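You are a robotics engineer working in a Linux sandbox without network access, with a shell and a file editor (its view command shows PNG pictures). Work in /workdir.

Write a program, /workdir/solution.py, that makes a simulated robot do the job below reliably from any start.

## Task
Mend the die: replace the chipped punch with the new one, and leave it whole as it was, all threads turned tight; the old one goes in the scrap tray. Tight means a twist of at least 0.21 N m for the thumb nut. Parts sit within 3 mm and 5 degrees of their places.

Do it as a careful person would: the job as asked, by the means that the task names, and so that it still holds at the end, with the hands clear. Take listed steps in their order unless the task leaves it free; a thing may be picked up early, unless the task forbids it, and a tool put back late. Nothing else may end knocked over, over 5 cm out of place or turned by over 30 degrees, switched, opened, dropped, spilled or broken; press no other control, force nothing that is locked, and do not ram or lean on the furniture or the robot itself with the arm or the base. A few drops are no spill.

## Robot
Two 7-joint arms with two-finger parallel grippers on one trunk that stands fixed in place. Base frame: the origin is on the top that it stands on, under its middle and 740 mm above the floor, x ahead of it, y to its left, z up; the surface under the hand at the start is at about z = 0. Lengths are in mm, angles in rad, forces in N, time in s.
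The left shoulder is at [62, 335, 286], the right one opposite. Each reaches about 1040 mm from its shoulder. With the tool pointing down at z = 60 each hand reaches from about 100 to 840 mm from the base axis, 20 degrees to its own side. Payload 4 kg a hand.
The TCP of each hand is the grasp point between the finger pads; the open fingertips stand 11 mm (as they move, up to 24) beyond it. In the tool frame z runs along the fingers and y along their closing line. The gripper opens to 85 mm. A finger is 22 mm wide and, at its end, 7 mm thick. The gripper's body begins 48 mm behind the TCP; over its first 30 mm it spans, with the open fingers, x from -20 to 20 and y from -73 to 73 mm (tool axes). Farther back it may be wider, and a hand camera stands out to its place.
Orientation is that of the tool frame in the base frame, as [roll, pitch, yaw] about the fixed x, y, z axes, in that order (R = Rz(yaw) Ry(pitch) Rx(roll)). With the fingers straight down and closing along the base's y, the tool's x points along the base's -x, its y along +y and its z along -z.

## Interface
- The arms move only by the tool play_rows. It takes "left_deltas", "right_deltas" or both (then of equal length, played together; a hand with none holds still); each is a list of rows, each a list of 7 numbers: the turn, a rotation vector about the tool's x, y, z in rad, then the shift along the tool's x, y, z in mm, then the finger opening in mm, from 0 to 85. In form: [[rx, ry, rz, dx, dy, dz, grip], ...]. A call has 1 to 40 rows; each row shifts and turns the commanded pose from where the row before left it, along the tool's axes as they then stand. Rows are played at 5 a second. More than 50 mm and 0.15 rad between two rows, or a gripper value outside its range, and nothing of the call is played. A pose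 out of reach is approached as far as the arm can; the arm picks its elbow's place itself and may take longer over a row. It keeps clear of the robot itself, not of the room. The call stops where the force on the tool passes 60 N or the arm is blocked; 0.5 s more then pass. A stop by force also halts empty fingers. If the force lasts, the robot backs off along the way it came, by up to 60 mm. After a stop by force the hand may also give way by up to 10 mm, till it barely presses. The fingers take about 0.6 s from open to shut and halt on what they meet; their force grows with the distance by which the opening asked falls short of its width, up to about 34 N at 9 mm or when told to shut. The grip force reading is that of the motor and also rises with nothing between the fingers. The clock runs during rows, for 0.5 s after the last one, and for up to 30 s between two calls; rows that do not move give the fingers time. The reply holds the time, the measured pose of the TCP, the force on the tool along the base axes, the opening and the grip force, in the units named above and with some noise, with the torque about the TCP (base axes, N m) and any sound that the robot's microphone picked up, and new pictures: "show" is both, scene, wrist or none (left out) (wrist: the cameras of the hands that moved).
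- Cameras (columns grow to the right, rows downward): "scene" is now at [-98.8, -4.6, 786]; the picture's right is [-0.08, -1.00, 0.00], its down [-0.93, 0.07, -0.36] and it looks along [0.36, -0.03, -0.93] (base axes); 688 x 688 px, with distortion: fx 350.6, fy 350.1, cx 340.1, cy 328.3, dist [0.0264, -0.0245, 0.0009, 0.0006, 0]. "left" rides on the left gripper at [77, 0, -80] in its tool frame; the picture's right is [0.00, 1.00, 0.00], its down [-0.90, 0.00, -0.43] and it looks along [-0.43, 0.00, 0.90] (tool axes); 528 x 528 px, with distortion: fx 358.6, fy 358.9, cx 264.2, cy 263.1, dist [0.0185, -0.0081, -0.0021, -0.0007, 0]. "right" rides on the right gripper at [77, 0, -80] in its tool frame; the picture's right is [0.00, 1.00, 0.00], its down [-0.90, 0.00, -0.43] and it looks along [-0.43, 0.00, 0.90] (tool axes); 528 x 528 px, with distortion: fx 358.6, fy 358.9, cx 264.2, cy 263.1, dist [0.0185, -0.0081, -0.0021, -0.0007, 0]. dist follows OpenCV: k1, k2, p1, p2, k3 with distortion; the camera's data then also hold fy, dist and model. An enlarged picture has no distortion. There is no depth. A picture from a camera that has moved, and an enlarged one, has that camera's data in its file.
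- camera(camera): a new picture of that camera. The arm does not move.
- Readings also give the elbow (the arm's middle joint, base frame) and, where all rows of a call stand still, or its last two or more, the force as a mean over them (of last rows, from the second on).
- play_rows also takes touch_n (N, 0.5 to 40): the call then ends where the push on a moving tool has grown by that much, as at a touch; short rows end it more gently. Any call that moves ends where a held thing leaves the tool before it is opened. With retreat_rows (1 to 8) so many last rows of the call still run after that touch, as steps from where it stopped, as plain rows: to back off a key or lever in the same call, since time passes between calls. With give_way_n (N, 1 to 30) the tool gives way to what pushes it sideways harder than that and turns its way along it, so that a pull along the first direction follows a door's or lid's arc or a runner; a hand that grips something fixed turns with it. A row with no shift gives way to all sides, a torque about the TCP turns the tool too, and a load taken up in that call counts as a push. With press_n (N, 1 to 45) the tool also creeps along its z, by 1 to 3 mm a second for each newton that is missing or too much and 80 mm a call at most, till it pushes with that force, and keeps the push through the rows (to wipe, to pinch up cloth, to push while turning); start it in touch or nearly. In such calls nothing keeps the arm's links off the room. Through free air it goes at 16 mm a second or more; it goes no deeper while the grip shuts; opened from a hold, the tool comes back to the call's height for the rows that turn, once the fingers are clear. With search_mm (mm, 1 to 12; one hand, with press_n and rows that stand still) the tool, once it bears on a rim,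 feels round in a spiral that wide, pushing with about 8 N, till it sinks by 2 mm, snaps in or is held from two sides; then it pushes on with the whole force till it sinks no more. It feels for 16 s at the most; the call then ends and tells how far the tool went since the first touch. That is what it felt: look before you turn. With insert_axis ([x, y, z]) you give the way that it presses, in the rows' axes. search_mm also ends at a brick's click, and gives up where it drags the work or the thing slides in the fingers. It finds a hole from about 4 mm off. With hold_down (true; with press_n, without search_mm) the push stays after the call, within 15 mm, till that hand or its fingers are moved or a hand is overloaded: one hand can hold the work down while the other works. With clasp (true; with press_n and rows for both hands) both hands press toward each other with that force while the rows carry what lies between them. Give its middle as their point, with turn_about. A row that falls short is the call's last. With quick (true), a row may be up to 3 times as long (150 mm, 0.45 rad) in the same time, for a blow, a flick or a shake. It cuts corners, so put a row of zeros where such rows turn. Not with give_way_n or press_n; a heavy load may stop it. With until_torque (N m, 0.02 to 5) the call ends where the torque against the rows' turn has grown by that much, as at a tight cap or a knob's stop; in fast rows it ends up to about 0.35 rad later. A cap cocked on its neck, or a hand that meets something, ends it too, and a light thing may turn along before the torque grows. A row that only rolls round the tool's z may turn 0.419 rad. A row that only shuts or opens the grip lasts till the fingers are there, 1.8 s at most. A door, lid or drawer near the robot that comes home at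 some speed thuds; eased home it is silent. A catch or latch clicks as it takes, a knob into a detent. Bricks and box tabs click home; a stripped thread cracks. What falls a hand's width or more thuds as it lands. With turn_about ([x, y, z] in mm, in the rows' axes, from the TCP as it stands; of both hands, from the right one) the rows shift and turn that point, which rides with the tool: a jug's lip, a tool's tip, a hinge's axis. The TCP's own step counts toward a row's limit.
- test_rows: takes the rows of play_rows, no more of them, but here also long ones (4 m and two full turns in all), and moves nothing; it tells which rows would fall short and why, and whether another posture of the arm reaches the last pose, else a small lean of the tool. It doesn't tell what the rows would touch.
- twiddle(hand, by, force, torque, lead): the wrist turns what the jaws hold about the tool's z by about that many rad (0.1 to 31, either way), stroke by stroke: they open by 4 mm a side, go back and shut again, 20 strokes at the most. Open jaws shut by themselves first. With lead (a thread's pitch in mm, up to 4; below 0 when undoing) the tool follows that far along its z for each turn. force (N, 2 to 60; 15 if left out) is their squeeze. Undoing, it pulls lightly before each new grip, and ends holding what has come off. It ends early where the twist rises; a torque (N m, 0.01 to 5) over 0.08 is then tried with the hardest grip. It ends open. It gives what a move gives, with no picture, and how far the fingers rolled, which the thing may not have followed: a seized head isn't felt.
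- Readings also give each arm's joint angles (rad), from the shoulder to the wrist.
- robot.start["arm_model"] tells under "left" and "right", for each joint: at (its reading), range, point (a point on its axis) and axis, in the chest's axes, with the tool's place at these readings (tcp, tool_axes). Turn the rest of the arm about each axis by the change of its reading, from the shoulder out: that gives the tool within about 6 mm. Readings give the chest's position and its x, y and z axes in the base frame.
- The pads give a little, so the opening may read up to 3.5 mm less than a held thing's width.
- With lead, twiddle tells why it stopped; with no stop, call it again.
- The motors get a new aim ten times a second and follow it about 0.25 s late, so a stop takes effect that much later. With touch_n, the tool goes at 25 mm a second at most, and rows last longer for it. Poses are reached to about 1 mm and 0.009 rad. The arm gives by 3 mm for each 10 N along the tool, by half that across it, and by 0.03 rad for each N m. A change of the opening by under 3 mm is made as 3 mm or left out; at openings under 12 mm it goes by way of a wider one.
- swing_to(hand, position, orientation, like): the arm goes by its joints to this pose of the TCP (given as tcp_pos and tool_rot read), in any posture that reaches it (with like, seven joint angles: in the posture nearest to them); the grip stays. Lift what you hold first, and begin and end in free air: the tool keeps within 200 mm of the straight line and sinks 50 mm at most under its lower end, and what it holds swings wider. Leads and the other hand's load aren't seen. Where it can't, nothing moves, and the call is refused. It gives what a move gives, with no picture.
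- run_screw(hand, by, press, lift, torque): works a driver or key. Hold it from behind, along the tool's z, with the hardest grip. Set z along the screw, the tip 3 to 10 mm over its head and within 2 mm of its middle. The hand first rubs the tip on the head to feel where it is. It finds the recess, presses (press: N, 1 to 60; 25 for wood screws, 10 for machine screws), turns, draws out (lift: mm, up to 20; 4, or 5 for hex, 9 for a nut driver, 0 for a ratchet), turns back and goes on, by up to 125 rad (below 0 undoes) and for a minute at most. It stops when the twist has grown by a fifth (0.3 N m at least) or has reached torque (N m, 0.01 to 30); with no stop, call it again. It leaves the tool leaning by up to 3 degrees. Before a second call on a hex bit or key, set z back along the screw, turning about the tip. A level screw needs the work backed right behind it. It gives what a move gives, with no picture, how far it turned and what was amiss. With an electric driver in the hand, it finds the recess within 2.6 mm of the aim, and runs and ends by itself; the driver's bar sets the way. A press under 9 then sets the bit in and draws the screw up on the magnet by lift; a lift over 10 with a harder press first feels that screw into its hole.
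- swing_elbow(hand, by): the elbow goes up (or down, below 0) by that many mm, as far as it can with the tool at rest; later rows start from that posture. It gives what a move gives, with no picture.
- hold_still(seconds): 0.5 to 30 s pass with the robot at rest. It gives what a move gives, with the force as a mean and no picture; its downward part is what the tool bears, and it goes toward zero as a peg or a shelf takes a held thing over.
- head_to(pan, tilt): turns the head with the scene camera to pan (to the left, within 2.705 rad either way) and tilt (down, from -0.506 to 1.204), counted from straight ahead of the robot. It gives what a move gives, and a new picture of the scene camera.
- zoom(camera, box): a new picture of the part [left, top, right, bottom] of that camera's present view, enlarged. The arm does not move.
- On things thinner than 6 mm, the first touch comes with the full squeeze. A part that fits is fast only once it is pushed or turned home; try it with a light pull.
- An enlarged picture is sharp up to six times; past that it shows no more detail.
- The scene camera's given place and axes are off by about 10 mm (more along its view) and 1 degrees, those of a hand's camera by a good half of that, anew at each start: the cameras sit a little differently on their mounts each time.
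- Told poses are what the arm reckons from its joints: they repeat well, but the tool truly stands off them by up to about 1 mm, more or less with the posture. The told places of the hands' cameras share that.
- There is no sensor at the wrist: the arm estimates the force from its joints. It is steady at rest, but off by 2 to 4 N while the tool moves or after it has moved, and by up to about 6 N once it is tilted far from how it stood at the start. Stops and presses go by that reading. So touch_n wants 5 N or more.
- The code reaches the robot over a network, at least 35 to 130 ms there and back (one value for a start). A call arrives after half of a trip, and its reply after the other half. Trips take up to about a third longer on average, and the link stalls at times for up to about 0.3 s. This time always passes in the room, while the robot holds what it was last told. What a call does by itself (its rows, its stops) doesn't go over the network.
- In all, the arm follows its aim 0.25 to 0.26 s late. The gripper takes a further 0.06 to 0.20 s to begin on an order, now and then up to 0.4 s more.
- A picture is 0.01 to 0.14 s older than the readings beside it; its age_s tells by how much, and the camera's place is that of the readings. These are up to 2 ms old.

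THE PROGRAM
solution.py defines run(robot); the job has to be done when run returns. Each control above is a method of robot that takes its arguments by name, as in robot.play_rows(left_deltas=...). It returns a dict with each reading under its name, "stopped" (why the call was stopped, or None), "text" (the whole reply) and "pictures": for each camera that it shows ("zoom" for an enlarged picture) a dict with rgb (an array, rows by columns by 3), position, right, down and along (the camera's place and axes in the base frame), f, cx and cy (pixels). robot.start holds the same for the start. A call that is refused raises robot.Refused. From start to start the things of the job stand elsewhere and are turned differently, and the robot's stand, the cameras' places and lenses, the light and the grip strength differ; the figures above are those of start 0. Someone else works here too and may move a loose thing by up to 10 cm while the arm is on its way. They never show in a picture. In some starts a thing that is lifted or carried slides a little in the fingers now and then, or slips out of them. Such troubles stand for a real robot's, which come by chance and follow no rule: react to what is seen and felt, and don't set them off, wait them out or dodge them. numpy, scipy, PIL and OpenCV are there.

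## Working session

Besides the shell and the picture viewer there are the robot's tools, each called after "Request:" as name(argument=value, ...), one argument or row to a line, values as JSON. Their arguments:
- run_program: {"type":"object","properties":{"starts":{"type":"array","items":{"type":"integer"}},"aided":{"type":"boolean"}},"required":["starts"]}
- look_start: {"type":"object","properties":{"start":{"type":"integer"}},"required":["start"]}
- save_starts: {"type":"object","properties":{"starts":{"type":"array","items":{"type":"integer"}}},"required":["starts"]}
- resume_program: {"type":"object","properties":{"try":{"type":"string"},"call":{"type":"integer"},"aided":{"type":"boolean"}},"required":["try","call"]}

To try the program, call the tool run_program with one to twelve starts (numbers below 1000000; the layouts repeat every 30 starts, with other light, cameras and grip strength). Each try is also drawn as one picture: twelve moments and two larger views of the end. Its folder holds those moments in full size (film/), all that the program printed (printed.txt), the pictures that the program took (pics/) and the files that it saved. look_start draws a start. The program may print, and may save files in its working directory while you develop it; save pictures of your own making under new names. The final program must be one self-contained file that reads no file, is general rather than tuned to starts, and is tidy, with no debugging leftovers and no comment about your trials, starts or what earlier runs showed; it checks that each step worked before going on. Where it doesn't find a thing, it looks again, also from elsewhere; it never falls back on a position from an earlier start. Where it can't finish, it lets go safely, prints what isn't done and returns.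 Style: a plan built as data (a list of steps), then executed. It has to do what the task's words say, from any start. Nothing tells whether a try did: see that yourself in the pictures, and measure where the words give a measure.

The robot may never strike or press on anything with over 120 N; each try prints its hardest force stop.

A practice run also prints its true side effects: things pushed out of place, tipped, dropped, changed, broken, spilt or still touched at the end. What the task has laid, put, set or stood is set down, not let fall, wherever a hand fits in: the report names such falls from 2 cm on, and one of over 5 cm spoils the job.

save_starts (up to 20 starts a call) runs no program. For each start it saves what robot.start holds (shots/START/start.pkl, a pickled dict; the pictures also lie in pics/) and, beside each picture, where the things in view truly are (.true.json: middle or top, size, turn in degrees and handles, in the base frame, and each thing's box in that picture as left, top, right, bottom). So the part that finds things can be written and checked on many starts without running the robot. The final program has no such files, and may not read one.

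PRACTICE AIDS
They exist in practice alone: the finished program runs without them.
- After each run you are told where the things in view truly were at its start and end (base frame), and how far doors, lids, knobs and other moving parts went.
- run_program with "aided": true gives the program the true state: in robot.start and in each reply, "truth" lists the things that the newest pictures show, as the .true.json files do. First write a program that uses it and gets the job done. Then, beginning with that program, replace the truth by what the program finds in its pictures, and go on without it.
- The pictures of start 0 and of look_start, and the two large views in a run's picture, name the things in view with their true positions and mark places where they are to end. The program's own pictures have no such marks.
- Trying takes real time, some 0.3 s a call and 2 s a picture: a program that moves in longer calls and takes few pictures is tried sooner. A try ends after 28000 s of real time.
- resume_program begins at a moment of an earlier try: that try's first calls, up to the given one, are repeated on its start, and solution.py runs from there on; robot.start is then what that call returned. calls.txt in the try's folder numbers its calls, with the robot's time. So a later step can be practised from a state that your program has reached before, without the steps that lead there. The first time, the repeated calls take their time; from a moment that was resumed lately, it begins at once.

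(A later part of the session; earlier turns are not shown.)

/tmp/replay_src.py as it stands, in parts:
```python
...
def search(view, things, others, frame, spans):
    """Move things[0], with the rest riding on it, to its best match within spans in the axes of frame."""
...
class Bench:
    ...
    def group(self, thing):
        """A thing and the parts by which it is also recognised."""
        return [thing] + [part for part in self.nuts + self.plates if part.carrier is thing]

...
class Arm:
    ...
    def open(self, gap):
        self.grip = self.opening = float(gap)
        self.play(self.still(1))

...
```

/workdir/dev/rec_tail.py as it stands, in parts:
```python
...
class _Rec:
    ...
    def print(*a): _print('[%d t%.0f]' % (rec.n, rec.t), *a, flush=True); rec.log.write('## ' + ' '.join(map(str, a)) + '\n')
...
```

```bash
cd /workdir; cat > /tmp/t45.py <<'E'
exec(open('/workdir/dev/replay.py').read())
import re
for d in sys.argv[1:]:
    L=open('/workdir/runs/'+d+'/log.txt').read().split('\n'); out=[]; cur=[]; held=None
    for l in L:
        if l.startswith('## screw') or 'not come tight' in l: out.append('\n'+l[:22])
        if 'resistance' in l:
            cur.append(float(re.search(r' tz (\S+)',l).group(1))); z=float(re.search(r', (\S+)\] rot',l).group(1)); gf=float(re.search(r' gf (\S+)',l).group(1))
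            if len(cur)==4:
                if gf>10: held=np.mean(cur[1:]); g=gf; zz=z
                else: out.append('%.0f:%.2f'%(zz,held-np.mean(cur[1:])))
                cur=[]
    print(d,'gf',g,' '.join(out))
E
python3 /tmp/t45.py 017_start{41,45,47,50,54,57,58,59} $(ls runs | grep '^016_')
```

```text
017_start41 gf 33.4 
## screw the first nut 126:-0.09 125:0.21 124:0.26 125:0.18 124:0.20 124:0.11 125:0.15 
##   the first nut doe 126:0.30 125:0.46 
## screw the second nu 126:0.08 125:0.10 124:0.17 124:0.31 125:0.45
017_start45 gf 40.2 
## screw the first nut 126:-0.14 126:0.34 124:0.12 125:0.30 125:0.21 125:0.17 125:0.28 
##   the first nut doe 125:0.23 125:0.27 126:0.49 
## screw the second nu 126:-0.05 126:-0.01 124:0.31 125:0.20 123:0.45 124:0.10 124:0.38 123:0.16 
##   the second nut do 124:0.20 124:0.30 125:0.17 124:0.24 122:0.12 122:0.22 124:0.26 124:0.18 124:0.22 125:0.24 122:0.13 124:0.15 
##   the second nut do 125:0.29 125:0.10 125:0.55 125:0.23 124:0.29 125:0.05 125:0.28 125:0.07 124:0.34 126:0.14 125:0.19 124:0.29 
##   the second nut do 124:0.33 125:0.23 125:0.35 125:0.16 124:0.16 124:0.15 124:0.12 122:0.17 124:0.14 124:0.11 124:-0.02 125:0.07 
##   the second nut do 122:0.53 124:0.17 123:0.35 124:0.35
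017_start47 gf 43.0 
## screw the first nut 126:0.13 125:0.48 124:0.32 
## screw the second nu 127:-0.02 126:-0.01 126:0.34 126:0.48
017_start50 gf 40.9 
## screw the first nut 125:0.01 126:0.33 126:0.43 
## screw the second nu 125:0.09 125:-0.07 124:0.23 124:0.49 124:0.33
017_start54 gf 42.5 
## screw the first nut 127:0.04 126:0.12 125:0.36 124:0.31 
## screw the second nu 127:0.05 126:-0.00 125:0.02 124:0.20 122:0.19 124:0.29 123:0.22 122:0.44 121:0.26
017_start57 gf 34.4 
## screw the first nut 127:-0.05 126:0.03 126:0.00 125:0.02 125:0.06 124:-0.03 122:0.36 122:0.40 
## screw the second nu 126:-0.01 124:0.00 123:0.32 122:0.43
017_start58 gf 43.5 
## screw the first nut 127:0.02 126:-0.02 125:0.01 125:0.06 122:0.23 124:0.25 122:0.29 122:0.34 
## screw the second nu 126:0.20 125:0.56 125:0.60
017_start59 gf 38.6 
## screw the first nut 125:-0.01 125:-0.06 125:0.00 124:0.04 122:0.27 122:0.33 
## screw the second nu 128:0.13 125:0.06 124:-0.14 122:0.56 122:0.42
016_start33 gf 38.6 
016_start35 gf 36.8 
## screw the first nut 127:0.11 125:0.05 126:-0.05 125:0.06 125:0.00 124:0.37 122:0.35 
## screw the second nu 126:-0.08 123:0.08 124:0.57 124:0.37
016_start36 gf 32.5 
## screw the first nut 126:0.09 126:0.13 125:0.19 124:0.18 124:0.15 124:0.29 125:0.27 
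## screw the second nu 127:0.06 126:0.03 125:0.24 125:0.49 125:0.32
016_start37 gf 34.8 
## screw the first nut 126:0.00 126:0.02 126:0.08 126:0.14 125:0.11 125:0.13 124:0.00 124:0.24 124:0.33 123:0.31 
## screw the second nu 126:0.05 124:0.07 124:0.14 124:0.28 124:0.41
016_start38 gf 37.7 
## screw the first nut 126:0.05 125:0.21 124:0.51 125:0.13 124:0.34 125:0.37 
## screw the second nu 126:0.14 125:0.04 124:0.55 124:0.38
016_start39 gf 33.6 
## screw the first nut 125:0.00 126:0.04 124:0.18 124:0.29 124:0.40 
## screw the second nu 124:0.45 125:0.29
016_start42 gf 37.1 
## screw the first nut 126:0.11 126:0.05 124:0.26 124:0.42 
## screw the second nu 125:-0.08 124:0.21 124:0.30 125:0.30
016_start44 gf 37.1 
016_start48 gf 44.0 
## screw the first nut 126:-0.11 124:0.03 124:0.20 122:0.32 123:0.42 
## screw the second nu 126:0.07 125:0.11 123:0.21 123:0.43 123:0.47
016_start49 gf 32.4 
## screw the first nut 126:0.05 126:-0.18 125:0.08 123:0.10 124:0.26 124:0.44 
## screw the second nu 126:-0.03 126:0.00 125:-0.07 124:0.30 124:0.36
016_start55 gf 43.0 
## screw the first nut 126:-0.02 126:0.13 126:0.00 124:0.29 125:0.21 124:0.33 124:0.46 
## screw the second nu 126:0.06 125:0.30 124:0.32
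016_start56 gf 36.8 
## screw the first nut 127:0.01 126:0.02 126:0.02 125:-0.01 124:0.03 124:0.12 122:0.55 124:0.32 
## screw the second nu 126:-0.02 125:0.04 125:0.05 122:0.35 124:0.25 124:0.36 124:0.30
```

```bash
cd /workdir; grep -l twiddle runs/*/calls.txt | head -20; grep -h -i -A0 "twist\|rolled" runs/00*/printed.txt | cut -c1-420 | head -24; ls old dev
```

```text
runs/005_start0/calls.txt
runs/006_start0/calls.txt
fingers rolled: -6.301
--
fingers rolled: -14.137
--
fingers rolled: -12.566
strokes: 5 ['stopped', 'text', 't', 'chest position', 'chest axes', 'head pan, tilt', 'fingers rolled', 'strokes', 'truth', 'pictures']
--
fingers rolled: -9.442
strokes: 6 ['stopped', 'text', 't', 'chest position', 'chest axes', 'head pan, tilt', 'fingers rolled', 'strokes', 'truth', 'pictures']
--
fingers rolled: -7.348
--
stopped: it has come off its thread and is still held ['stopped', 'text', 't', 'chest position', 'chest axes', 'head pan, tilt', 'fingers rolled', 'strokes', 'truth', 'pictures']
dev:
all.sh
build.sh
c30.pkl
dbg.py
ed.py
harvest.py
hist.py
kin.py
layouts.pkl
mis.py
mock.py
mont.py
probe_tail.py
rdbg.py
rec_tail.py
rect.py
replay.py
t5.py
t6.py
t7.py
t8.py
vlib.py
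xlib.py

old:
col.py
e1.py
e2.py
e3.py
e4.py
e5.py
e6.py
e7.py
m1.py
ov.py
ov0.png
ov12.png
ov18.png
ov24.png
ov6.png
solution_e7.py
src_v1
src_v2
src_v3
src_v4
t1.py
t2.py
t3.py
t4.py
vlib_old.py
```

```bash
cd /workdir; cat runs/006_start0/calls.txt | grep -n twiddle; grep -n "twiddle" runs/006_start0/solution.py | cut -c1-200; cut -c1-200 runs/006_start0/printed.txt | grep -v "^right_joint\|^chest\|^head\|elbow\|^left_" | head -70; cat dev/probe_tail.py | head -60
```

```text
38:38 84.8 s twiddle
40:40 156.3 s twiddle
42:42 225.9 s twiddle
43:43 288.1 s twiddle
44:44 341.7 s twiddle
52:        r=robot.twiddle(hand=h,by=-31,lead=-1.25); x.last=r; x.say(h,'tw'); print(time.time()-t0,r['text'].split('head pan')[1], [k for k in r if not k.startswith(('left','right'))])
tw |t 225.9 [161.9, -19.3, 131.9] [-3.131, 0.005, -0.878] F [1.4, -0.6, -2.8] T [0.32, 0.1, 0.17] gap 44.9 0.1 q [0.349, 0.904, -1.518, 2.135, 1.016, 1.194, 3.046] None
242.0007665157318 , tilt: [-0.075, 1.201]
fingers rolled: -12.566
strokes: 5 ['stopped', 'text', 't', 'chest position', 'chest axes', 'head pan, tilt', 'fingers rolled', 'strokes', 'truth', 'pictures']
tw |t 288.1 [162.0, -19.5, 134.8] [-3.138, 0.009, -0.88] F [1.5, -0.2, -0.3] T [0.05, 0.12, 0.07] gap 45.3 0.1 q [0.344, 0.972, -1.59, 2.126, 1.044, 1.274, 3.005] None
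225.3532874584198 , tilt: [-0.075, 1.201]
fingers rolled: -9.442
strokes: 6 ['stopped', 'text', 't', 'chest position', 'chest axes', 'head pan, tilt', 'fingers rolled', 'strokes', 'truth', 'pictures']
tw |t 341.7 [162.3, -19.6, 142.4] [-3.141, 0.005, -0.892] F [1.5, 0.0, -2.5] T [0.39, 0.21, 0.01] gap 29.7 33.5 q [0.34, 0.984, -1.625, 2.11, 1.031, 1.316, 2.995] it has come off its thread and is sti
160.10238695144653 , tilt: [-0.075, 1.201]
fingers rolled: -7.348
strokes: 6
stopped: it has come off its thread and is still held ['stopped', 'text', 't', 'chest position', 'chest axes', 'head pan, tilt', 'fingers rolled', 'strokes', 'truth', 'pictures']
go [162.3 -19.6 167.4] |t 342.9 [162.3, -19.9, 167.3] [-3.141, 0.005, -0.892] F [2.6, -0.1, -2.9] T [0.34, 0.21, -0.05] gap 29.7 33.2 q [0.335, 1.026, -1.744, 2.072, 1.014, 1.445, 2.971] None

def run(robot):
    job = Job(robot); job.look_round()
    right, left = job.arms
    col = right.chain.points[0] * (1, 1, 0)
    print('col', col, 'q right', right.angles, right.pose[:3, 3])
    for b in (np.radians(98), np.radians(62), np.radians(20)):
      d = np.array([np.cos(b), np.sin(b), 0])
      job.travel(left, pose((330, -40, 330), pointing(np.array(-2.0)))[None])
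      for z in (123, 175, 270):
        out = []
        for h in HEADINGS:
            far = pose(col + 250 * d + z * UP, pointing(h))
            if b < 1: far = pose(col + 250 * d + z * UP, pointing(h))
            q, ok = left.chain.solve(far)
            mid = line(left.pose, far, 1000)
            mid = mid[np.unique(np.linspace(0, len(mid) - 1, 4).round().astype(int))]
            path = np.concatenate([mid, [pose(col + r * d + z * UP, pointing(h)) for r in np.arange(245, 70, -5)]])[:40]
            t = robot.test_rows(left_deltas=left.rows(path))['text']
            print('P', round(np.degrees(b)), z, round(np.degrees(h)), len(mid), t.replace('\n', ' | ')[:700])
    for pan, tilt in ((-1.4, 1.0), (0, 1.2)):
        robot.head_to(pan=pan, tilt=tilt)
        robot.zoom(camera='scene', box=[150, 150, 550, 550])
```

```bash
cd /workdir; cat > /tmp/t45b.py <<'E'
import re,sys
for d,a,b in [('017_start45',728,1150),('017_start41',679,934),('017_start58',0,9999)]:
    L=open('/workdir/runs/'+d+'/log.txt').read().split('\n'); out=[]; on=False
    for l in L:
        if l.startswith('## screw'): on=True
        if not l or l[0]=='#' or not on: continue
        n=int(l.split()[0])
        if not a<=n<=b or 'screw_down' not in l and 'resistance' not in l or 'play_rows' not in l: continue
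        tz=re.search(r' tz (\S+)',l).group(1); w=re.search(r'\[play<(\w+)<(\w+)',l).groups()
        if w[0]=='shut': 
            if not out or not out[-1].startswith('\n'): out.append('\n%d %s shut %s'%(n,re.search(r'\] ([lr] \[.*?\]) rot',l).group(1),tz))
        elif w==('roll','screw_down'): out.append('ROLL %s%s |'%(tz,'!' if 'stopped' in l else ''))
        elif w[0]=='open': out.append('| open %s |'%tz)
        elif w[1]=='resistance': out.append(tz)
    print(d,' '.join(out))
E
python3 /tmp/t45b.py | grep "| -\?0.* | open\|start" | cut -c1-170
```

```text
017_start45 
813 l [295.1, -150.4, 127.0] shut 0.03 ROLL 0.11 | ROLL 0.01 | 0.08 -0.03 0.0 0.05 | open 0.0 | 0.02 0.07 0.09 0.02 
832 l [295.0, -150.3, 126.6] shut -0.02 ROLL 0.12 | ROLL 0.01 | 0.01 0.04 -0.05 -0.06 | open -0.09 | -0.02 -0.06 -0.03 0.05 
851 l [295.1, -150.8, 125.7] shut 0.1 ROLL 0.06 | ROLL 0.08! | 0.53 0.41 0.37 0.19 | open 0.03 | -0.07 -0.05 0.01 0.08 
867 l [295.2, -150.7, 125.1] shut -0.27 ROLL -0.01! | 0.31 0.22 0.21 0.22 | open 0.03 | 0.01 0.05 0.01 0.0 
882 l [295.0, -150.4, 125.1] shut -0.08 ROLL -0.04 | ROLL 0.01! | 0.57 0.47 0.34 0.19 | open -0.01 | -0.12 -0.14 -0.1 -0.1 
898 l [295.4, -151.0, 125.1] shut -0.16 ROLL 0.24 | 0.22 0.16 0.03 -0.03 | open 0.02 | 0.07 -0.13 -0.07 0.05 
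913 l [295.7, -151.2, 124.6] shut -0.05 ROLL 0.04! | 0.57 0.49 0.41 0.32 | open 0.11 | 0.11 -0.02 0.1 -0.01 
928 l [295.1, -151.1, 124.0] shut 0.05 ROLL 0.37 | 0.36 0.21 0.2 0.08 | open 0.01 | -0.01 -0.08 0.02 0.06 
960 l [295.1, -150.9, 124.9] shut -0.05 ROLL 0.07 | ROLL 0.16 | 0.11 0.09 0.23 0.53 | open 0.0 | -0.01 0.09 0.06 0.09 
976 l [295.3, -150.8, 124.5] shut 0.05 ROLL 0.13 | ROLL 0.0! | 0.53 0.39 0.17 0.22 | open 0.01 | 0.01 -0.06 -0.07 0.01 
993 l [295.0, -150.9, 125.3] shut 0.01 ROLL 0.51 | 0.54 0.41 0.31 0.18 | open 0.1 | 0.11 0.16 0.19 0.03 
1009 l [295.2, -150.8, 124.8] shut 0.16 ROLL 0.03! | 0.53 0.34 0.31 0.11 | open -0.09 | 0.01 0.02 0.02 -0.01 
1024 l [295.4, -151.1, 125.1] shut 0.12 ROLL 0.17 | ROLL 0.39 | 0.23 0.17 -0.01 0.06 | open -0.02 | -0.01 -0.12 -0.05 0.03 
1041 l [294.8, -150.7, 124.3] shut 0.13 ROLL 0.27 | ROLL 0.3 | 0.38 0.43 0.14 0.28 | open 0.08 | -0.01 0.04 0.08 0.06 
1057 l [295.1, -151.2, 125.3] shut -0.21 ROLL 0.06! | 0.57 0.3 0.28 0.18 | open -0.02 | -0.02 -0.05 -0.01 0.04 
1075 l [295.1, -151.1, 124.9] shut 0.41 ROLL 0.51 | 0.42 0.29 0.29 -0.1 | open -0.11 | -0.09 -0.03 0.01 -0.03 
1090 l [295.4, -151.3, 125.4] shut -0.02 ROLL 0.46 | ROLL 0.34 | 0.42 0.33 0.19 0.12 | open 0.07 | 0.05 0.0 -0.07 0.05 
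1106 l [295.2, -151.1, 125.3] shut 0.02 ROLL -0.03! | 0.49 0.37 0.2 0.12 | open -0.04 | 0.0 -0.05 0.02 0.0 
1122 l [294.8, -151.2, 124.8] shut 0.04 ROLL 0.23 | ROLL 0.42 | 0.27 0.35 0.19 0.11 | open 0.17 | 0.11 0.1 0.08 0.07 
1138 l [294.8, -151.0, 124.9] shut -0.29 ROLL 0.34 | ROLL 0.54 | 0.42 0.28 0.26 0.13 | open 0.01 | 0.01 0.05 0.09 0.07
017_start41 
773 r [117.8, -19.5, 127.3] shut 0.21 ROLL 0.14 | ROLL 0.05 | 0.22 0.02 0.04 0.1 | open 0.1 | 0.32 0.16 0.07 0.19 
792 r [117.7, -18.2, 125.9] shut 0.13 ROLL 0.22 | ROLL 0.09! | 0.57 0.37 0.25 0.4 | open 0.15 | 0.12 0.15 0.16 0.08 
808 r [117.5, -18.9, 125.7] shut -0.03 ROLL 0.28 | ROLL 0.3 | 0.09 0.29 0.39 0.68 | open 0.16 | 0.26 0.22 0.29 0.06 
824 r [117.4, -18.9, 125.8] shut 0.55 ROLL 0.59 | 0.4 0.29 0.31 0.23 | open 0.05 | 0.11 0.09 0.07 0.12 
839 r [117.6, -18.9, 125.1] shut 0.43 ROLL 0.34 | ROLL 0.34 | 0.38 0.38 0.2 0.46 | open 0.1 | -0.07 0.17 0.08 0.18 
855 r [117.4, -18.6, 125.0] shut 0.02 ROLL 0.39 | ROLL 0.42 | 0.35 0.37 0.18 0.23 | open 0.0 | 0.15 0.27 0.13 0.05 
873 r [117.4, -19.0, 125.1] shut 0.2 ROLL 0.43 | ROLL 0.46 | 0.39 0.42 0.12 0.14 | open 0.0 | -0.04 0.19 0.18 -0.15 
905 r [117.5, -19.4, 126.5] shut -0.02 ROLL 0.13! | 0.61 0.64 0.33 0.32 | open 0.08 | 0.21 0.34 0.09 -0.03 
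921 r [117.5, -19.7, 126.3] shut 0.19 ROLL 0.21 | 0.5 0.75 0.76 0.57 | open 0.23 | 0.21 0.26 0.22 0.21
017_start58 
591 l [190.9, -276.3, 126.9] shut -0.14 ROLL -0.25 | -0.14 -0.13 -0.17 -0.15 | open -0.16 | -0.17 -0.14 -0.29 -0.08 
609 l [191.2, -276.6, 126.5] shut -0.18 ROLL -0.18 | -0.03 -0.19 -0.18 -0.06 | open -0.22 | -0.25 -0.23 -0.1 -0.04 
627 l [191.2, -276.9, 125.6] shut -0.13 ROLL -0.3 | -0.03 -0.21 -0.17 -0.18 | open -0.22 | -0.16 -0.22 -0.23 -0.13 
642 l [190.9, -276.7, 125.2] shut -0.24 ROLL -0.05 | -0.16 -0.13 -0.2 -0.06 | open -0.15 | -0.12 -0.09 -0.19 -0.28 
658 l [191.1, -276.6, 123.8] shut -0.16 ROLL 0.09 | 0.13 0.01 0.03 0.07 | open -0.18 | -0.22 -0.19 -0.21 -0.17 
676 l [190.9, -276.3, 124.1] shut -0.22 ROLL -0.09! | 0.43 0.19 0.08 0.11 | open -0.13 | -0.15 -0.22 -0.06 -0.09 
691 l [191.1, -276.4, 123.6] shut -0.38 ROLL -0.1! | 0.38 0.35 0.09 -0.04 | open -0.23 | -0.26 -0.13 -0.14 -0.2 
706 l [191.3, -276.7, 123.7] shut -0.07 ROLL -0.26 | -0.05 0.05 0.32 0.19 | open -0.21 | -0.16 -0.1 -0.23 -0.14 
815 r [195.4, -171.7, 127.5] shut 0.12 ROLL 0.23 | ROLL 0.33 | 0.27 0.27 0.3 0.28 | open 0.27 | 0.11 0.0 0.13 0.13 
831 r [195.0, -172.0, 126.1] shut -0.03 ROLL 0.05! | 0.44 0.75 0.57 0.6 | open 0.01 | -0.01 0.09 0.06 0.1 
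846 r [195.2, -171.9, 125.3] shut 0.24 ROLL 0.2 | 0.35 0.56 0.81 0.72 | open 0.26 | 0.19 0.08 0.1 0.12
```

```bash
cd /workdir; cat > /tmp/t45.py <<'E'
import re,sys,numpy as np
for d in sys.argv[1:]:
    L=open('/workdir/runs/'+d+'/log.txt').read().split('\n'); out=[]; cur=[]; held=None; g=0
    for l in L:
        if l.startswith('## screw'): out.append('\n   ')
        if 'roll<screw_down' in l: last=float(re.search(r' tz (\S+)',l).group(1)); st='!' if 'stopped' in l else ''
        if 'resistance' in l:
            cur.append(float(re.search(r' tz (\S+)',l).group(1))); gf=float(re.search(r' gf (\S+)',l).group(1))
            if len(cur)==4:
                if gf>10: held=max(cur+[last]); g=gf
                else: out.append('%.2f%s'%(held-np.mean(cur),st))
                cur=[]
    if g: print(d,'gf',g,' '.join(out).replace('\n','|'))
E
python3 /tmp/t45.py 017_start{41,45,47,50,54,57,58,59} $(ls runs | grep '^016_')
```

```text
017_start41 gf 33.4 |    0.04 0.44! 0.47 0.49 0.37 0.27 0.42 0.49! 0.54 |    0.21 0.37 0.29! 0.55! 0.44
017_start45 gf 40.2 |    0.07 0.58! 0.33 0.64! 0.34 0.48 0.42! 0.39 0.46! 0.60 |    0.03 0.06 0.54! 0.29! 0.68! 0.26 0.52! 0.37 0.47 0.56! 0.42 0.52! 0.43 0.39 0.58! 0.55 0.41 0.50! 0.33 0.49 0.45! 0.34 0.59 0.29 0.47! 0.36 0.44! 0.46 0.47 0.48 0.35! 0.58! 0.51 0.38 0.59 0.52 0.35 0.40 0.16 0.32 0.27 0.20 0.15 0.35 0.60 0.38 0.60! 0.55
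017_start47 gf 43.0 |    0.15 0.51 0.49! |    0.10 0.00 0.59! 0.50
017_start50 gf 40.9 |    0.06 0.62! 0.51! |    0.15 0.01 0.48 0.59! 0.59!
017_start54 gf 42.5 |    0.12 0.14 0.49! 0.47 |    0.21 0.08 0.05 0.49! 0.49 0.46! 0.35! 0.65 0.41
017_start57 gf 34.4 |    0.06 0.16 0.27 0.30 0.13 0.23 0.44 0.51 |    0.14 0.13 0.44! 0.69
017_start58 gf 43.5 |    0.04 0.12 0.15 0.12 0.33 0.56! 0.56! 0.48 |    0.24 0.69! 0.69
017_start59 gf 38.6 |    0.05 -0.03 0.21 0.07 0.67! 0.56! |    0.18 0.23 -0.08 0.78! 0.69!
016_start35 gf 36.8 |    0.15 0.13 0.08 0.17 0.23 0.47! 0.71! |    -0.02 0.08 0.64! 0.51!
016_start36 gf 32.5 |    0.14 0.14 0.34 0.33! 0.32 0.49! 0.44 |    0.14 0.08 0.38! 0.59 0.45!
016_start37 gf 34.8 |    0.10 0.06 0.14 0.16 0.13 0.22 0.05 0.36 0.46! 0.54 |    0.10 0.11 0.52 0.39 0.61
016_start38 gf 37.7 |    0.12 0.51! 0.59 0.33 0.52! 0.67! |    0.16 0.07 0.61 0.55!
016_start39 gf 33.6 |    0.10 0.14 0.39 0.67! 0.40 |    0.68 0.49
016_start42 gf 37.1 |    0.18 0.10 0.46! 0.52 |    0.10 0.45 0.72 0.42!
016_start48 gf 44.0 |    -0.06 0.06 0.32! 0.56! 0.43! |    0.11 0.14 0.41 0.67! 0.61
016_start49 gf 32.4 |    0.16 -0.11 0.14 0.12 0.42 0.56 |    0.04 0.02 0.05 0.39 0.41
016_start55 gf 43.0 |    0.05 0.12 0.06 0.56 0.44! 0.45 0.53 |    0.08 0.77! 0.42
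016_start56 gf 36.8 |    0.10 0.21 0.25 0.03 0.16 0.16 0.67 0.54 |    0.22 0.13 0.09 0.53 0.58! 0.48 0.63!
```

```bash
cd /workdir; cat dev/mis.py dev/hist.py; awk '/## put in the new/,/## put back the back/' runs/017_start41/log.txt | grep -v "test_rows" | cut -c1-175 | head -90
```

```text
"""usage: mis.py run:call ...  -> sheet of the last zoom pictures before these calls"""
exec(open('/workdir/dev/replay.py').read())
ims=[]; C={}
for a in sys.argv[1:]:
    d,n=a.split(':'); n=int(n); R=C.get(d) or C.setdefault(d,records('runs/'+d))
    while not (isinstance(R[n][2],dict) and R[n][2]['pictures']): n-=1
    im=cv2.resize(cv2.imread(list(R[n][2]['pictures'].values())[0]['file']),(380,380),interpolation=cv2.INTER_AREA)
    cv2.putText(im,'%s:%d'%(d,n),(4,14),0,.5,(255,255,255),1); ims.append(im)
while len(ims)%4: ims.append(0*ims[0])
cv2.imwrite('m.png',np.vstack([np.hstack(ims[i:i+4]) for i in range(0,len(ims),4)]))
"""usage: hist.py run name from to -> true places of a thing as they change"""
exec(open('/workdir/dev/replay.py').read())
R=records('runs/'+sys.argv[1]); last=None
for n in range(int(sys.argv[3]),int(sys.argv[4])):
    r=R[n][2]
    if isinstance(r,dict) and r['pictures']:
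        s=[(t['centre'],t['yaw'],t['tilt']) for t in r['truth'] if t['name']==sys.argv[2] and 'centre' in t]
        if s!=last: print(n,s)
        last=s
## put in the new punch
376 t631.3 R1495 play_rows [play<open<hover<take] r [187.3, 143.4, 104.6] rot [-3.14, -0.02, 1.38] F [0.1, 2.2, -0.3] tz 0.1 gap 27.6 gf 0.0  
377 t633.0 R1497 swing_to [swing<travel<get_over<hover] r [61.3, 50.1, 201.5] rot [3.14, -0.0, 1.31] F [-0.2, 1.2, -1.3] tz 0.15 gap 27.6 gf 0.1  
379 t633.0 R1497 zoom [view<locate<hover<take] right [194, 130, 354, 290]  
380 t638.5 R1502 play_rows [play<approach<straddle<take] r [60.6, 49.5, 83.3] rot [-3.14, -0.0, 1.31] F [-1.7, 1.0, 1.5] tz 0.23 gap 27.6 gf 0.1  
381 t638.5 R1502 zoom [view<locate<straddle<take] right [146, 156, 417, 427]  
382 t638.5 R1503 zoom [view<locate<straddle<take] right [0, 0, 528, 528]  
##   the new punch is not where it was
383 t643.5 R1507 play_rows [play<feel<recover] r [61.1, 49.9, 175.7] rot [-3.14, -0.0, 1.31] F [0.1, 0.1, -1.6] tz 0.05 gap 27.6 gf 0.0  
384 t645.2 R1509 swing_to [swing<travel<travel<look_at] r [61.0, 58.9, 205.2] rot [3.14, -0.0, 1.57] F [-0.4, 1.2, -1.3] tz 0.19 gap 27.6 gf 0.1  
386 t645.2 R1509 zoom [view<sweep<searches<find] right [0, 0, 528, 528]  
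387 t647.6 R1512 play_rows [play<follow<move<travel] r [61.0, 59.7, 209.8] rot [3.14, -0.0, 1.57] F [-0.5, -0.9, -2.6] tz 0.15 gap 27.6 gf 0.1  
388 t648.4 R1513 swing_to [swing<travel<travel<look_at] r [60.2, 59.6, 217.2] rot [3.14, -0.0, 1.57] F [0.1, 0.6, -3.2] tz 0.06 gap 27.6 gf 0.0  
390 t648.4 R1514 zoom [view<locate<inspect<verify] right [199, 143, 348, 292]  
391 t648.4 R1514 zoom [view<inspect<verify<find] right [0, 0, 528, 528]  
392 t649.9 R1516 play_rows [play<open<hover<take] r [60.3, 59.4, 216.9] rot [3.14, -0.0, 1.57] F [0.0, 0.5, -3.1] tz 0.09 gap 27.6 gf 0.1  
393 t651.4 R1517 swing_to [swing<travel<get_over<hover] r [62.0, 52.8, 202.7] rot [3.14, 0.26, 1.31] F [-1.0, 1.3, 1.2] tz 0.06 gap 27.6 gf 0.0  
395 t651.4 R1518 zoom [view<locate<hover<take] right [188, 69, 361, 242]  
396 t657.0 R1521 play_rows [play<approach<straddle<take] r [61.6, 51.8, 85.5] rot [3.14, 0.27, 1.31] F [-2.2, -0.3, 1.5] tz 0.45 gap 27.6 gf 0.0  
397 t657.0 R1523 zoom [view<locate<straddle<take] right [142, 129, 420, 407]  
398 t657.0 R1523 zoom [view<locate<straddle<take] right [0, 0, 528, 528]  
##   the new punch is not where it was
399 t662.5 R1529 play_rows [play<feel<recover] r [61.8, 51.2, 176.1] rot [3.14, 0.26, 1.31] F [-0.1, 0.4, -2.8] tz -0.04 gap 27.6 gf 0.1  
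400 t664.1 R1530 swing_to [swing<travel<travel<look_at] r [61.2, 59.2, 205.3] rot [3.14, -0.0, 1.57] F [-0.4, 0.9, -1.6] tz 0.04 gap 27.6 gf 0.0  
402 t664.1 R1530 zoom [view<sweep<searches<find] right [0, 0, 528, 528]  
403 t666.6 R1534 play_rows [play<follow<move<travel] r [61.4, 60.0, 209.6] rot [3.14, -0.0, 1.57] F [-1.2, -0.6, -1.7] tz 0.05 gap 27.6 gf 0.1  
404 t667.5 R1534 swing_to [swing<travel<travel<look_at] r [61.4, 59.6, 217.2] rot [3.14, 0.0, 1.57] F [-1.2, 0.9, -2.5] tz 0.05 gap 27.6 gf 0.0  
406 t667.5 R1535 zoom [view<locate<inspect<verify] right [198, 142, 347, 291]  
407 t667.5 R1536 zoom [view<inspect<verify<find] right [0, 0, 528, 528]  
408 t669.0 R1537 play_rows [play<open<hover<take] r [61.4, 59.5, 217.2] rot [3.14, 0.0, 1.57] F [-1.2, 0.9, -2.6] tz 0.05 gap 27.6 gf 0.1  
409 t670.6 R1538 swing_to [swing<travel<get_over<hover] r [60.7, 49.8, 201.4] rot [3.14, 0.0, 1.31] F [-0.6, -0.2, 0.1] tz 0.23 gap 27.6 gf 0.1  
411 t670.6 R1539 zoom [view<locate<hover<take] right [194, 130, 354, 290]  
412 t676.1 R1543 play_rows [play<approach<straddle<take] r [60.7, 49.5, 83.9] rot [-3.14, -0.0, 1.31] F [0.3, 1.1, 0.3] tz 0.12 gap 27.6 gf 0.1  
413 t676.1 R1543 zoom [view<locate<straddle<take] right [147, 156, 417, 426]  
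414 t676.1 R1544 zoom [view<locate<straddle<take] right [0, 0, 528, 528]  
##   the new punch is not where it was
415 t681.2 R1548 play_rows [play<feel<recover<start_afresh] r [61.3, 49.0, 175.1] rot [-3.14, -0.0, 1.31] F [0.2, 0.3, -1.9] tz -0.05 gap 27.6 gf 0.0  
416 t684.0 R1550 swing_to [swing<travel<travel<rest] r [330.3, -63.2, 225.7] rot [3.14, -0.0, 0.59] F [-0.2, 1.5, 0.5] tz 0.11 gap 27.6 gf 0.1  
417 t686.8 R1552 swing_to [swing<travel<travel<rest] r [433.1, -333.1, 278.8] rot [3.14, -0.0, -0.13] F [0.2, 0.5, -1.1] tz 0.2 gap 27.6 gf 0.1  
418 t689.5 R1554 swing_to [swing<travel<travel<rest] r [311.0, -584.9, 332.5] rot [3.14, -0.0, -0.85] F [-0.4, 1.2, 0.1] tz 0.02 gap 27.6 gf 0.1  
419 t692.3 R1556 swing_to [swing<travel<travel<rest] r [56.5, -664.1, 385.5] rot [-3.14, -0.0, -1.57] F [1.4, 0.1, -0.9] tz 0.15 gap 27.6 gf 0.1  
421 t692.3 R1557 zoom [view<survey<start_afresh] scene [0, 0, 688, 688]  
422 t696.9 R1561 swing_to [swing<travel<travel<look_at] r [310.5, -584.3, 340.1] rot [3.14, 0.0, -0.79] F [-1.1, 0.2, -0.6] tz -0.04 gap 27.6 gf 0.1  
423 t699.6 R1563 swing_to [swing<travel<travel<look_at] r [433.5, -332.1, 294.8] rot [3.14, 0.0, 0.0] F [-0.5, 0.1, 0.5] tz 0.24 gap 27.6 gf 0.1  
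424 t702.2 R1565 swing_to [swing<travel<travel<look_at] r [333.2, -60.3, 249.5] rot [3.14, -0.0, 0.78] F [0.9, -0.3, -0.8] tz -0.05 gap 27.6 gf 0.0  
425 t705.0 R1567 swing_to [swing<travel<travel<look_at] r [60.6, 58.8, 205.0] rot [3.14, 0.0, 1.57] F [1.4, 1.4, -0.7] tz 0.13 gap 27.6 gf 0.1  
427 t705.0 R1567 zoom [view<sweep<searches<find] right [0, 0, 528, 528]  
428 t707.5 R1570 play_rows [play<follow<move<travel] r [60.9, 59.3, 210.6] rot [3.14, 0.0, 1.57] F [-1.6, -0.3, -2.2] tz 0.05 gap 27.6 gf 0.1  
429 t708.4 R1571 swing_to [swing<travel<travel<look_at] r [60.8, 59.5, 217.0] rot [3.14, 0.0, 1.57] F [-0.8, 0.3, -1.9] tz 0.01 gap 27.6 gf 0.1  
431 t708.4 R1572 zoom [view<locate<inspect<verify] right [198, 142, 347, 291]  
432 t708.4 R1572 zoom [view<inspect<verify<find] right [0, 0, 528, 528]  
433 t709.9 R1574 play_rows [play<open<hover<take] r [60.8, 59.4, 216.7] rot [3.14, 0.0, 1.57] F [-0.7, 0.3, -1.8] tz 0.01 gap 27.6 gf 0.0  
434 t711.5 R1575 swing_to [swing<travel<get_over<hover] r [61.5, 52.7, 202.5] rot [3.14, 0.26, 1.31] F [-1.3, 1.3, 0.2] tz 0.28 gap 27.6 gf 0.1  
436 t711.5 R1575 zoom [view<locate<hover<take] right [188, 67, 361, 240]  
437 t717.1 R1579 play_rows [play<approach<straddle<take] r [61.7, 51.8, 86.2] rot [3.14, 0.26, 1.31] F [-0.8, 0.2, 1.7] tz 0.22 gap 27.6 gf 0.1  
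438 t717.1 R1579 zoom [view<locate<straddle<take] right [144, 130, 420, 406]  
439 t717.1 R1580 zoom [view<locate<straddle<take] right [0, 0, 528, 528]  
440 t719.5 R1583 play_rows [play<follow<move<align] r [61.8, 50.9, 86.7] rot [3.14, 0.26, 1.31] F [-0.7, 1.6, 1.2] tz 0.38 gap 27.6 gf 0.1  
441 t720.5 R1583 play_rows [play<follow<move<align] r [60.6, 49.9, 85.7] rot [3.14, 0.27, 1.31] F [1.2, 1.6, 1.1] tz 0.09 gap 27.6 gf 0.1  
442 t721.4 R1584 play_rows [play<follow<move<align] r [61.7, 50.9, 85.8] rot [-3.14, 0.26, 1.31] F [-0.4, 1.2, 0.3] tz 0.15 gap 27.6 gf 0.0  
443 t722.4 R1585 play_rows [play<follow<move<align] r [60.7, 51.0, 86.7] rot [-3.14, 0.26, 1.31] F [-1.3, -0.7, -0.8] tz 0.17 gap 27.6 gf 0.1  
444 t725.0 R1586 play_rows [play<feel<straddle<take] r [60.6, 50.3, 57.4] rot [-3.14, 0.26, 1.31] F [-0.6, 0.4, 1.6] tz 0.21 gap 27.6 gf 0.0  
445 t725.9 R1587 play_rows [play<shut<take<bring] r [60.6, 50.3, 57.5] rot [-3.14, 0.26, 1.31] F [-0.7, 0.4, 1.9] tz 0.22 gap 14.0 gf 33.8  
446 t726.9 R1588 play_rows [play<shut<take<bring] r [60.6, 50.3, 57.5] rot [-3.14, 0.26, 1.31] F [-0.6, 0.4, 1.9] tz 0.2 gap 14.0 gf 33.4  
447 t728.8 R1590 play_rows [play<feel<draw<take] r [60.5, 50.6, 63.8] rot [-3.14, 0.26, 1.31] F [-1.7, -1.1, -2.7] tz 0.14 gap 14.0 gf 34.0  
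448 t730.2 R1592 play_rows [play<feel<draw<take] r [60.7, 51.0, 73.3] rot [-3.14, 0.26, 1.31] F [-0.3, -0.4, -1.7] tz 0.27 gap 14.0 gf 33.1  
449 t730.2 R1592 zoom [view<check_hold<put<bring] right [132, 167, 439, 474]  
450 t732.2 R1595 play_rows [play<follow<move<travel] r [61.2, 50.8, 210.4] rot [-3.14, 0.26, 1.31] F [-1.4, 0.9, -2.0] tz 0.19 gap 14.0 gf 34.1  
451 t734.6 R1597 swing_to [swing<travel<get_over<put] r [121.8, -68.8, 209.9] rot [-3.13, 0.28, 1.93] F [-2.2, 1.2, 0.7] tz 0.12 gap 14.0 gf 33.3  
453 t735.6 R1598 play_rows [play<follow<move<travel] r [120.9, -68.5, 202.8] rot [-3.13, 0.28, 1.93] F [-1.2, -0.5, 1.5] tz 0.32 gap 14.0 gf 33.7  
454 t735.6 R1599 zoom [view<locate<look_below<put] right [83, 0, 473, 390]  
455 t735.6 R1600 zoom [view<check_hold<lower<put] right [130, 168, 438, 476]  
456 t739.6 R1604 play_rows [play<approach<lower<put] r [122.1, -68.7, 133.1] rot [-3.13, 0.28, 1.92] F [-1.1, 0.6, 3.1] tz 0.16 gap 14.0 gf 33.4  
457 t739.6 R1605 zoom [view<check_hold<lower<put] right [129, 167, 438, 476]  
458 t740.7 R1606 play_rows [play<follow<move<align] r [122.1, -68.6, 132.2] rot [-3.12, 0.28, 1.93] F [-0.8, 0.1, -0.1] tz 0.16 gap 14.0 gf 33.8  
459 t744.7 R1614 play_rows [play<feel<lower<put] r [122.4, -68.7, 103.2] rot [-3.12, 0.29, 1.93] F [-1.2, 0.5, 1.7] tz 0.28 gap 14.0 gf 33.8 stopped in row 17 (right hand): th
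460 t746.5 R1617 play_rows [play<follow<move<lower] r [122.4, -68.1, 132.5] rot [-3.12, 0.28, 1.93] F [-0.9, -0.5, -1.1] tz 0.32 gap 14.0 gf 33.7  
461 t746.5 R1617 zoom [view<check_hold<lower<put] right [128, 166, 437, 475]  
462 t747.6 R1619 play_rows [play<follow<move<align] r [122.6, -69.5, 132.9] rot [-3.13, 0.26, 1.93] F [-1.8, 0.6, 0.3] tz 0.27 gap 14.0 gf 33.9  
463 t748.6 R1620 play_rows [play<follow<move<align] r [121.5, -69.4, 132.6] rot [-3.13, 0.26, 1.92] F [-1.5, 0.1, -0.6] tz 0.23 gap 14.0 gf 33.9  
464 t749.5 R1621 play_rows [play<follow<move<align] r [122.6, -69.3, 132.4] rot [-3.12, 0.27, 1.94] F [-2.5, -0.5, -0.4] tz 0.25 gap 14.0 gf 33.6  
465 t750.5 R1622 play_rows [play<follow<move<align] r [122.5, -69.3, 133.4] rot [-3.13, 0.26, 1.93] F [0.1, 0.9, -1.8] tz 0.03 gap 14.0 gf 34.1  
466 t754.5 R1629 play_rows [play<feel<lower<put] r [122.3, -69.3, 103.7] rot [-3.13, 0.26, 1.92] F [-0.7, -0.9, 2.1] tz 0.24 gap 14.0 gf 33.5 stopped in row 17 (right hand): t
467 t756.2 R1631 play_rows [play<follow<move<lower] r [122.2, -69.3, 133.1] rot [-3.13, 0.26, 1.92] F [-0.1, -0.3, -1.6] tz 0.14 gap 14.0 gf 34.1  
468 t756.2 R1632 zoom [view<check_hold<lower<put] right [129, 166, 438, 475]  
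469 t757.4 R1633 play_rows [play<follow<move<align] r [121.7, -68.3, 132.6] rot [-3.13, 0.26, 1.93] F [-0.3, -0.9, 0.0] tz 0.15 gap 14.0 gf 34.1  
470 t761.4 R1642 play_rows [play<feel<lower<put] r [122.3, -68.9, 103.4] rot [-3.13, 0.26, 1.92] F [0.4, -1.0, 1.6] tz 0.4 gap 14.0 gf 34.2 stopped in row 17 (right hand): the
471 t763.2 R1646 play_rows [play<follow<move<lower] r [122.3, -68.4, 133.1] rot [-3.13, 0.26, 1.92] F [-0.6, -0.2, -0.8] tz 0.15 gap 14.0 gf 34.0  
472 t763.2 R1646 zoom [view<check_hold<lower<put] right [129, 166, 438, 475]  
473 t764.3 R1648 play_rows [play<follow<move<align] r [122.2, -70.4, 132.5] rot [-3.13, 0.23, 1.93] F [-1.3, 0.4, -0.5] tz 0.05 gap 14.0 gf 33.6  
```

```bash
cd /workdir; python3 dev/mis.py 017_start41:379 017_start41:381 017_start41:397 017_start41:438 017_start41:449 017_start41:457 017_start41:461 017_start41:472 017_start41:510 017_start41:560 017_start41:590 017_start41:598; python3 dev/hist.py 017_start41 'new punch' 360 600;  python3 dev/hist.py 017_start41 'punch plate' 360 600;  awk '/## put in the new/,/## put back the back/' runs/017_start41/log.txt | grep "feel<lower\|##" | cut -c1-150
```

```text
364 []
364 [([123.0, -71.0, 65.0], 96.0, 0)]
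472 [([122.0, -71.0, 65.0], 96.0, 0)]
479 [([123.0, -71.0, 65.0], 96.0, 0)]
491 [([122.0, -71.0, 65.0], 96.0, 0)]
502 [([123.0, -71.0, 65.0], 96.0, 0)]
511 [([122.0, -71.0, 65.0], 96.0, 0)]
520 [([123.0, -71.0, 65.0], 96.0, 0)]
554 [([122.0, -71.0, 65.0], 96.0, 0)]
565 [([123.0, -71.0, 65.0], 96.0, 0)]
575 [([122.0, -71.0, 65.0], 96.0, 0)]
587 [([123.0, -71.0, 65.0], 96.0, 0)]
## put in the new punch
##   the new punch is not where it was
##   the new punch is not where it was
##   the new punch is not where it was
459 t744.7 R1614 play_rows [play<feel<lower<put] r [122.4, -68.7, 103.2] rot [-3.12, 0.29, 1.93] F [-1.2, 0.5, 1.7] tz 0.28 gap 14.0 gf 33.8 stopped i
466 t754.5 R1629 play_rows [play<feel<lower<put] r [122.3, -69.3, 103.7] rot [-3.13, 0.26, 1.92] F [-0.7, -0.9, 2.1] tz 0.24 gap 14.0 gf 33.5 stopped 
470 t761.4 R1642 play_rows [play<feel<lower<put] r [122.3, -68.9, 103.4] rot [-3.13, 0.26, 1.92] F [0.4, -1.0, 1.6] tz 0.4 gap 14.0 gf 34.2 stopped in
477 t771.1 R1659 play_rows [play<feel<lower<put] r [122.6, -70.5, 104.3] rot [-3.13, 0.24, 1.93] F [-2.7, 0.0, 2.3] tz 0.42 gap 14.0 gf 34.3 stopped i
482 t778.8 R1672 play_rows [play<feel<lower<put] r [122.7, -70.1, 104.3] rot [-3.14, 0.23, 1.92] F [0.4, -0.9, 2.3] tz 0.33 gap 14.0 gf 34.0 stopped i
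489 t788.6 R1690 play_rows [play<feel<lower<put] r [121.9, -70.5, 104.3] rot [3.14, 0.23, 1.93] F [0.5, 0.7, 1.2] tz 0.3 gap 14.0 gf 34.0 stopped in r
493 t795.0 R1704 play_rows [play<feel<lower<put] r [122.1, -69.6, 108.1] rot [-3.14, 0.22, 1.93] F [-0.6, -1.9, 2.8] tz 0.13 gap 14.0 gf 34.1 stopped 
500 t804.5 R1721 play_rows [play<feel<lower<put] r [122.7, -72.2, 105.4] rot [-3.14, 0.19, 1.92] F [0.2, 2.0, 2.3] tz 0.12 gap 14.0 gf 33.2 stopped in
505 t812.1 R1737 play_rows [play<feel<lower<put] r [122.6, -69.8, 104.5] rot [-3.14, 0.21, 1.92] F [-0.8, -0.6, 1.9] tz 0.17 gap 14.0 gf 34.1 stopped 
509 t817.7 R1748 play_rows [play<feel<lower<put] r [122.1, -72.3, 116.6] rot [-3.14, 0.18, 1.92] F [-1.0, 2.0, -0.8] tz 0.01 gap 13.6 gf 33.4 stopped 
513 t822.7 R1757 play_rows [play<feel<lower<put] r [122.2, -70.3, 116.1] rot [-3.14, 0.19, 1.92] F [-0.2, -0.1, 2.8] tz 0.22 gap 13.6 gf 33.6 stopped 
517 t828.9 R1771 play_rows [play<feel<lower<put] r [123.6, -71.6, 105.5] rot [-3.14, 0.18, 1.92] F [-2.6, 1.1, -0.1] tz -0.03 gap 13.6 gf 34.2 stopped
##   the new punch does not go down
528 t844.0 R1796 play_rows [play<feel<lower<put] r [122.9, -71.7, 105.1] rot [3.14, 0.18, 1.41] F [-2.0, 1.2, 1.9] tz 0.29 gap 13.6 gf 33.9 stopped in
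533 t851.6 R1807 play_rows [play<feel<lower<put] r [123.1, -71.4, 105.1] rot [3.14, 0.18, 1.4] F [-1.0, 0.8, 1.6] tz 0.32 gap 13.6 gf 34.0 stopped in 
537 t858.2 R1820 play_rows [play<feel<lower<put] r [122.9, -71.2, 105.1] rot [-3.14, 0.17, 1.41] F [-0.5, 0.0, 0.1] tz 0.17 gap 13.6 gf 33.2 stopped i
541 t864.9 R1831 play_rows [play<feel<lower<put] r [123.2, -72.6, 105.3] rot [-3.14, 0.16, 1.41] F [-0.9, 0.7, 2.9] tz 0.36 gap 13.6 gf 33.6 stopped i
547 t873.7 R1846 play_rows [play<feel<lower<put] r [123.2, -72.5, 105.3] rot [-3.14, 0.16, 1.41] F [-1.8, -0.5, 0.3] tz 0.25 gap 13.6 gf 33.8 stopped 
552 t881.4 R1861 play_rows [play<feel<lower<put] r [122.4, -71.6, 105.4] rot [-3.14, 0.17, 1.4] F [-0.2, 0.7, 0.9] tz 0.27 gap 13.6 gf 34.4 stopped in
559 t889.7 R1874 play_rows [play<feel<lower<put] r [122.4, -70.5, 117.0] rot [-3.14, 0.16, 1.41] F [-1.0, -0.4, -1.7] tz 0.07 gap 13.6 gf 33.6 stopped
563 t895.9 R1887 play_rows [play<feel<lower<put] r [122.8, -73.4, 106.4] rot [-3.14, 0.14, 1.4] F [-1.7, 3.1, -0.5] tz 0.24 gap 13.6 gf 33.8 stopped i
569 t903.3 R1899 play_rows [play<feel<lower<put] r [123.5, -71.7, 117.8] rot [-3.14, 0.16, 1.4] F [-1.5, -0.5, -0.6] tz 0.15 gap 13.6 gf 33.9 stopped 
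573 t909.6 R1912 play_rows [play<feel<lower<put] r [122.0, -72.9, 106.0] rot [3.14, 0.15, 1.41] F [0.8, -0.1, 2.0] tz 0.16 gap 13.6 gf 33.3 stopped in
577 t916.5 R1926 play_rows [play<feel<lower<put] r [122.2, -71.4, 105.3] rot [-3.14, 0.15, 1.4] F [-0.6, 0.4, 1.1] tz 0.13 gap 13.6 gf 33.6 stopped in
584 t925.4 R1940 play_rows [play<feel<lower<put] r [123.0, -73.0, 112.1] rot [-3.14, 0.15, 1.4] F [-0.8, 1.1, -1.1] tz 0.24 gap 13.6 gf 33.8 stopped i
##   the new punch does not go down
595 t940.3 R1964 play_rows [play<feel<lower<put] r [122.1, -71.6, 105.4] rot [3.13, 0.15, 1.4] F [-1.3, 0.7, 0.0] tz 0.17 gap 13.6 gf 34.0 stopped in 
## put back the backing plate
```

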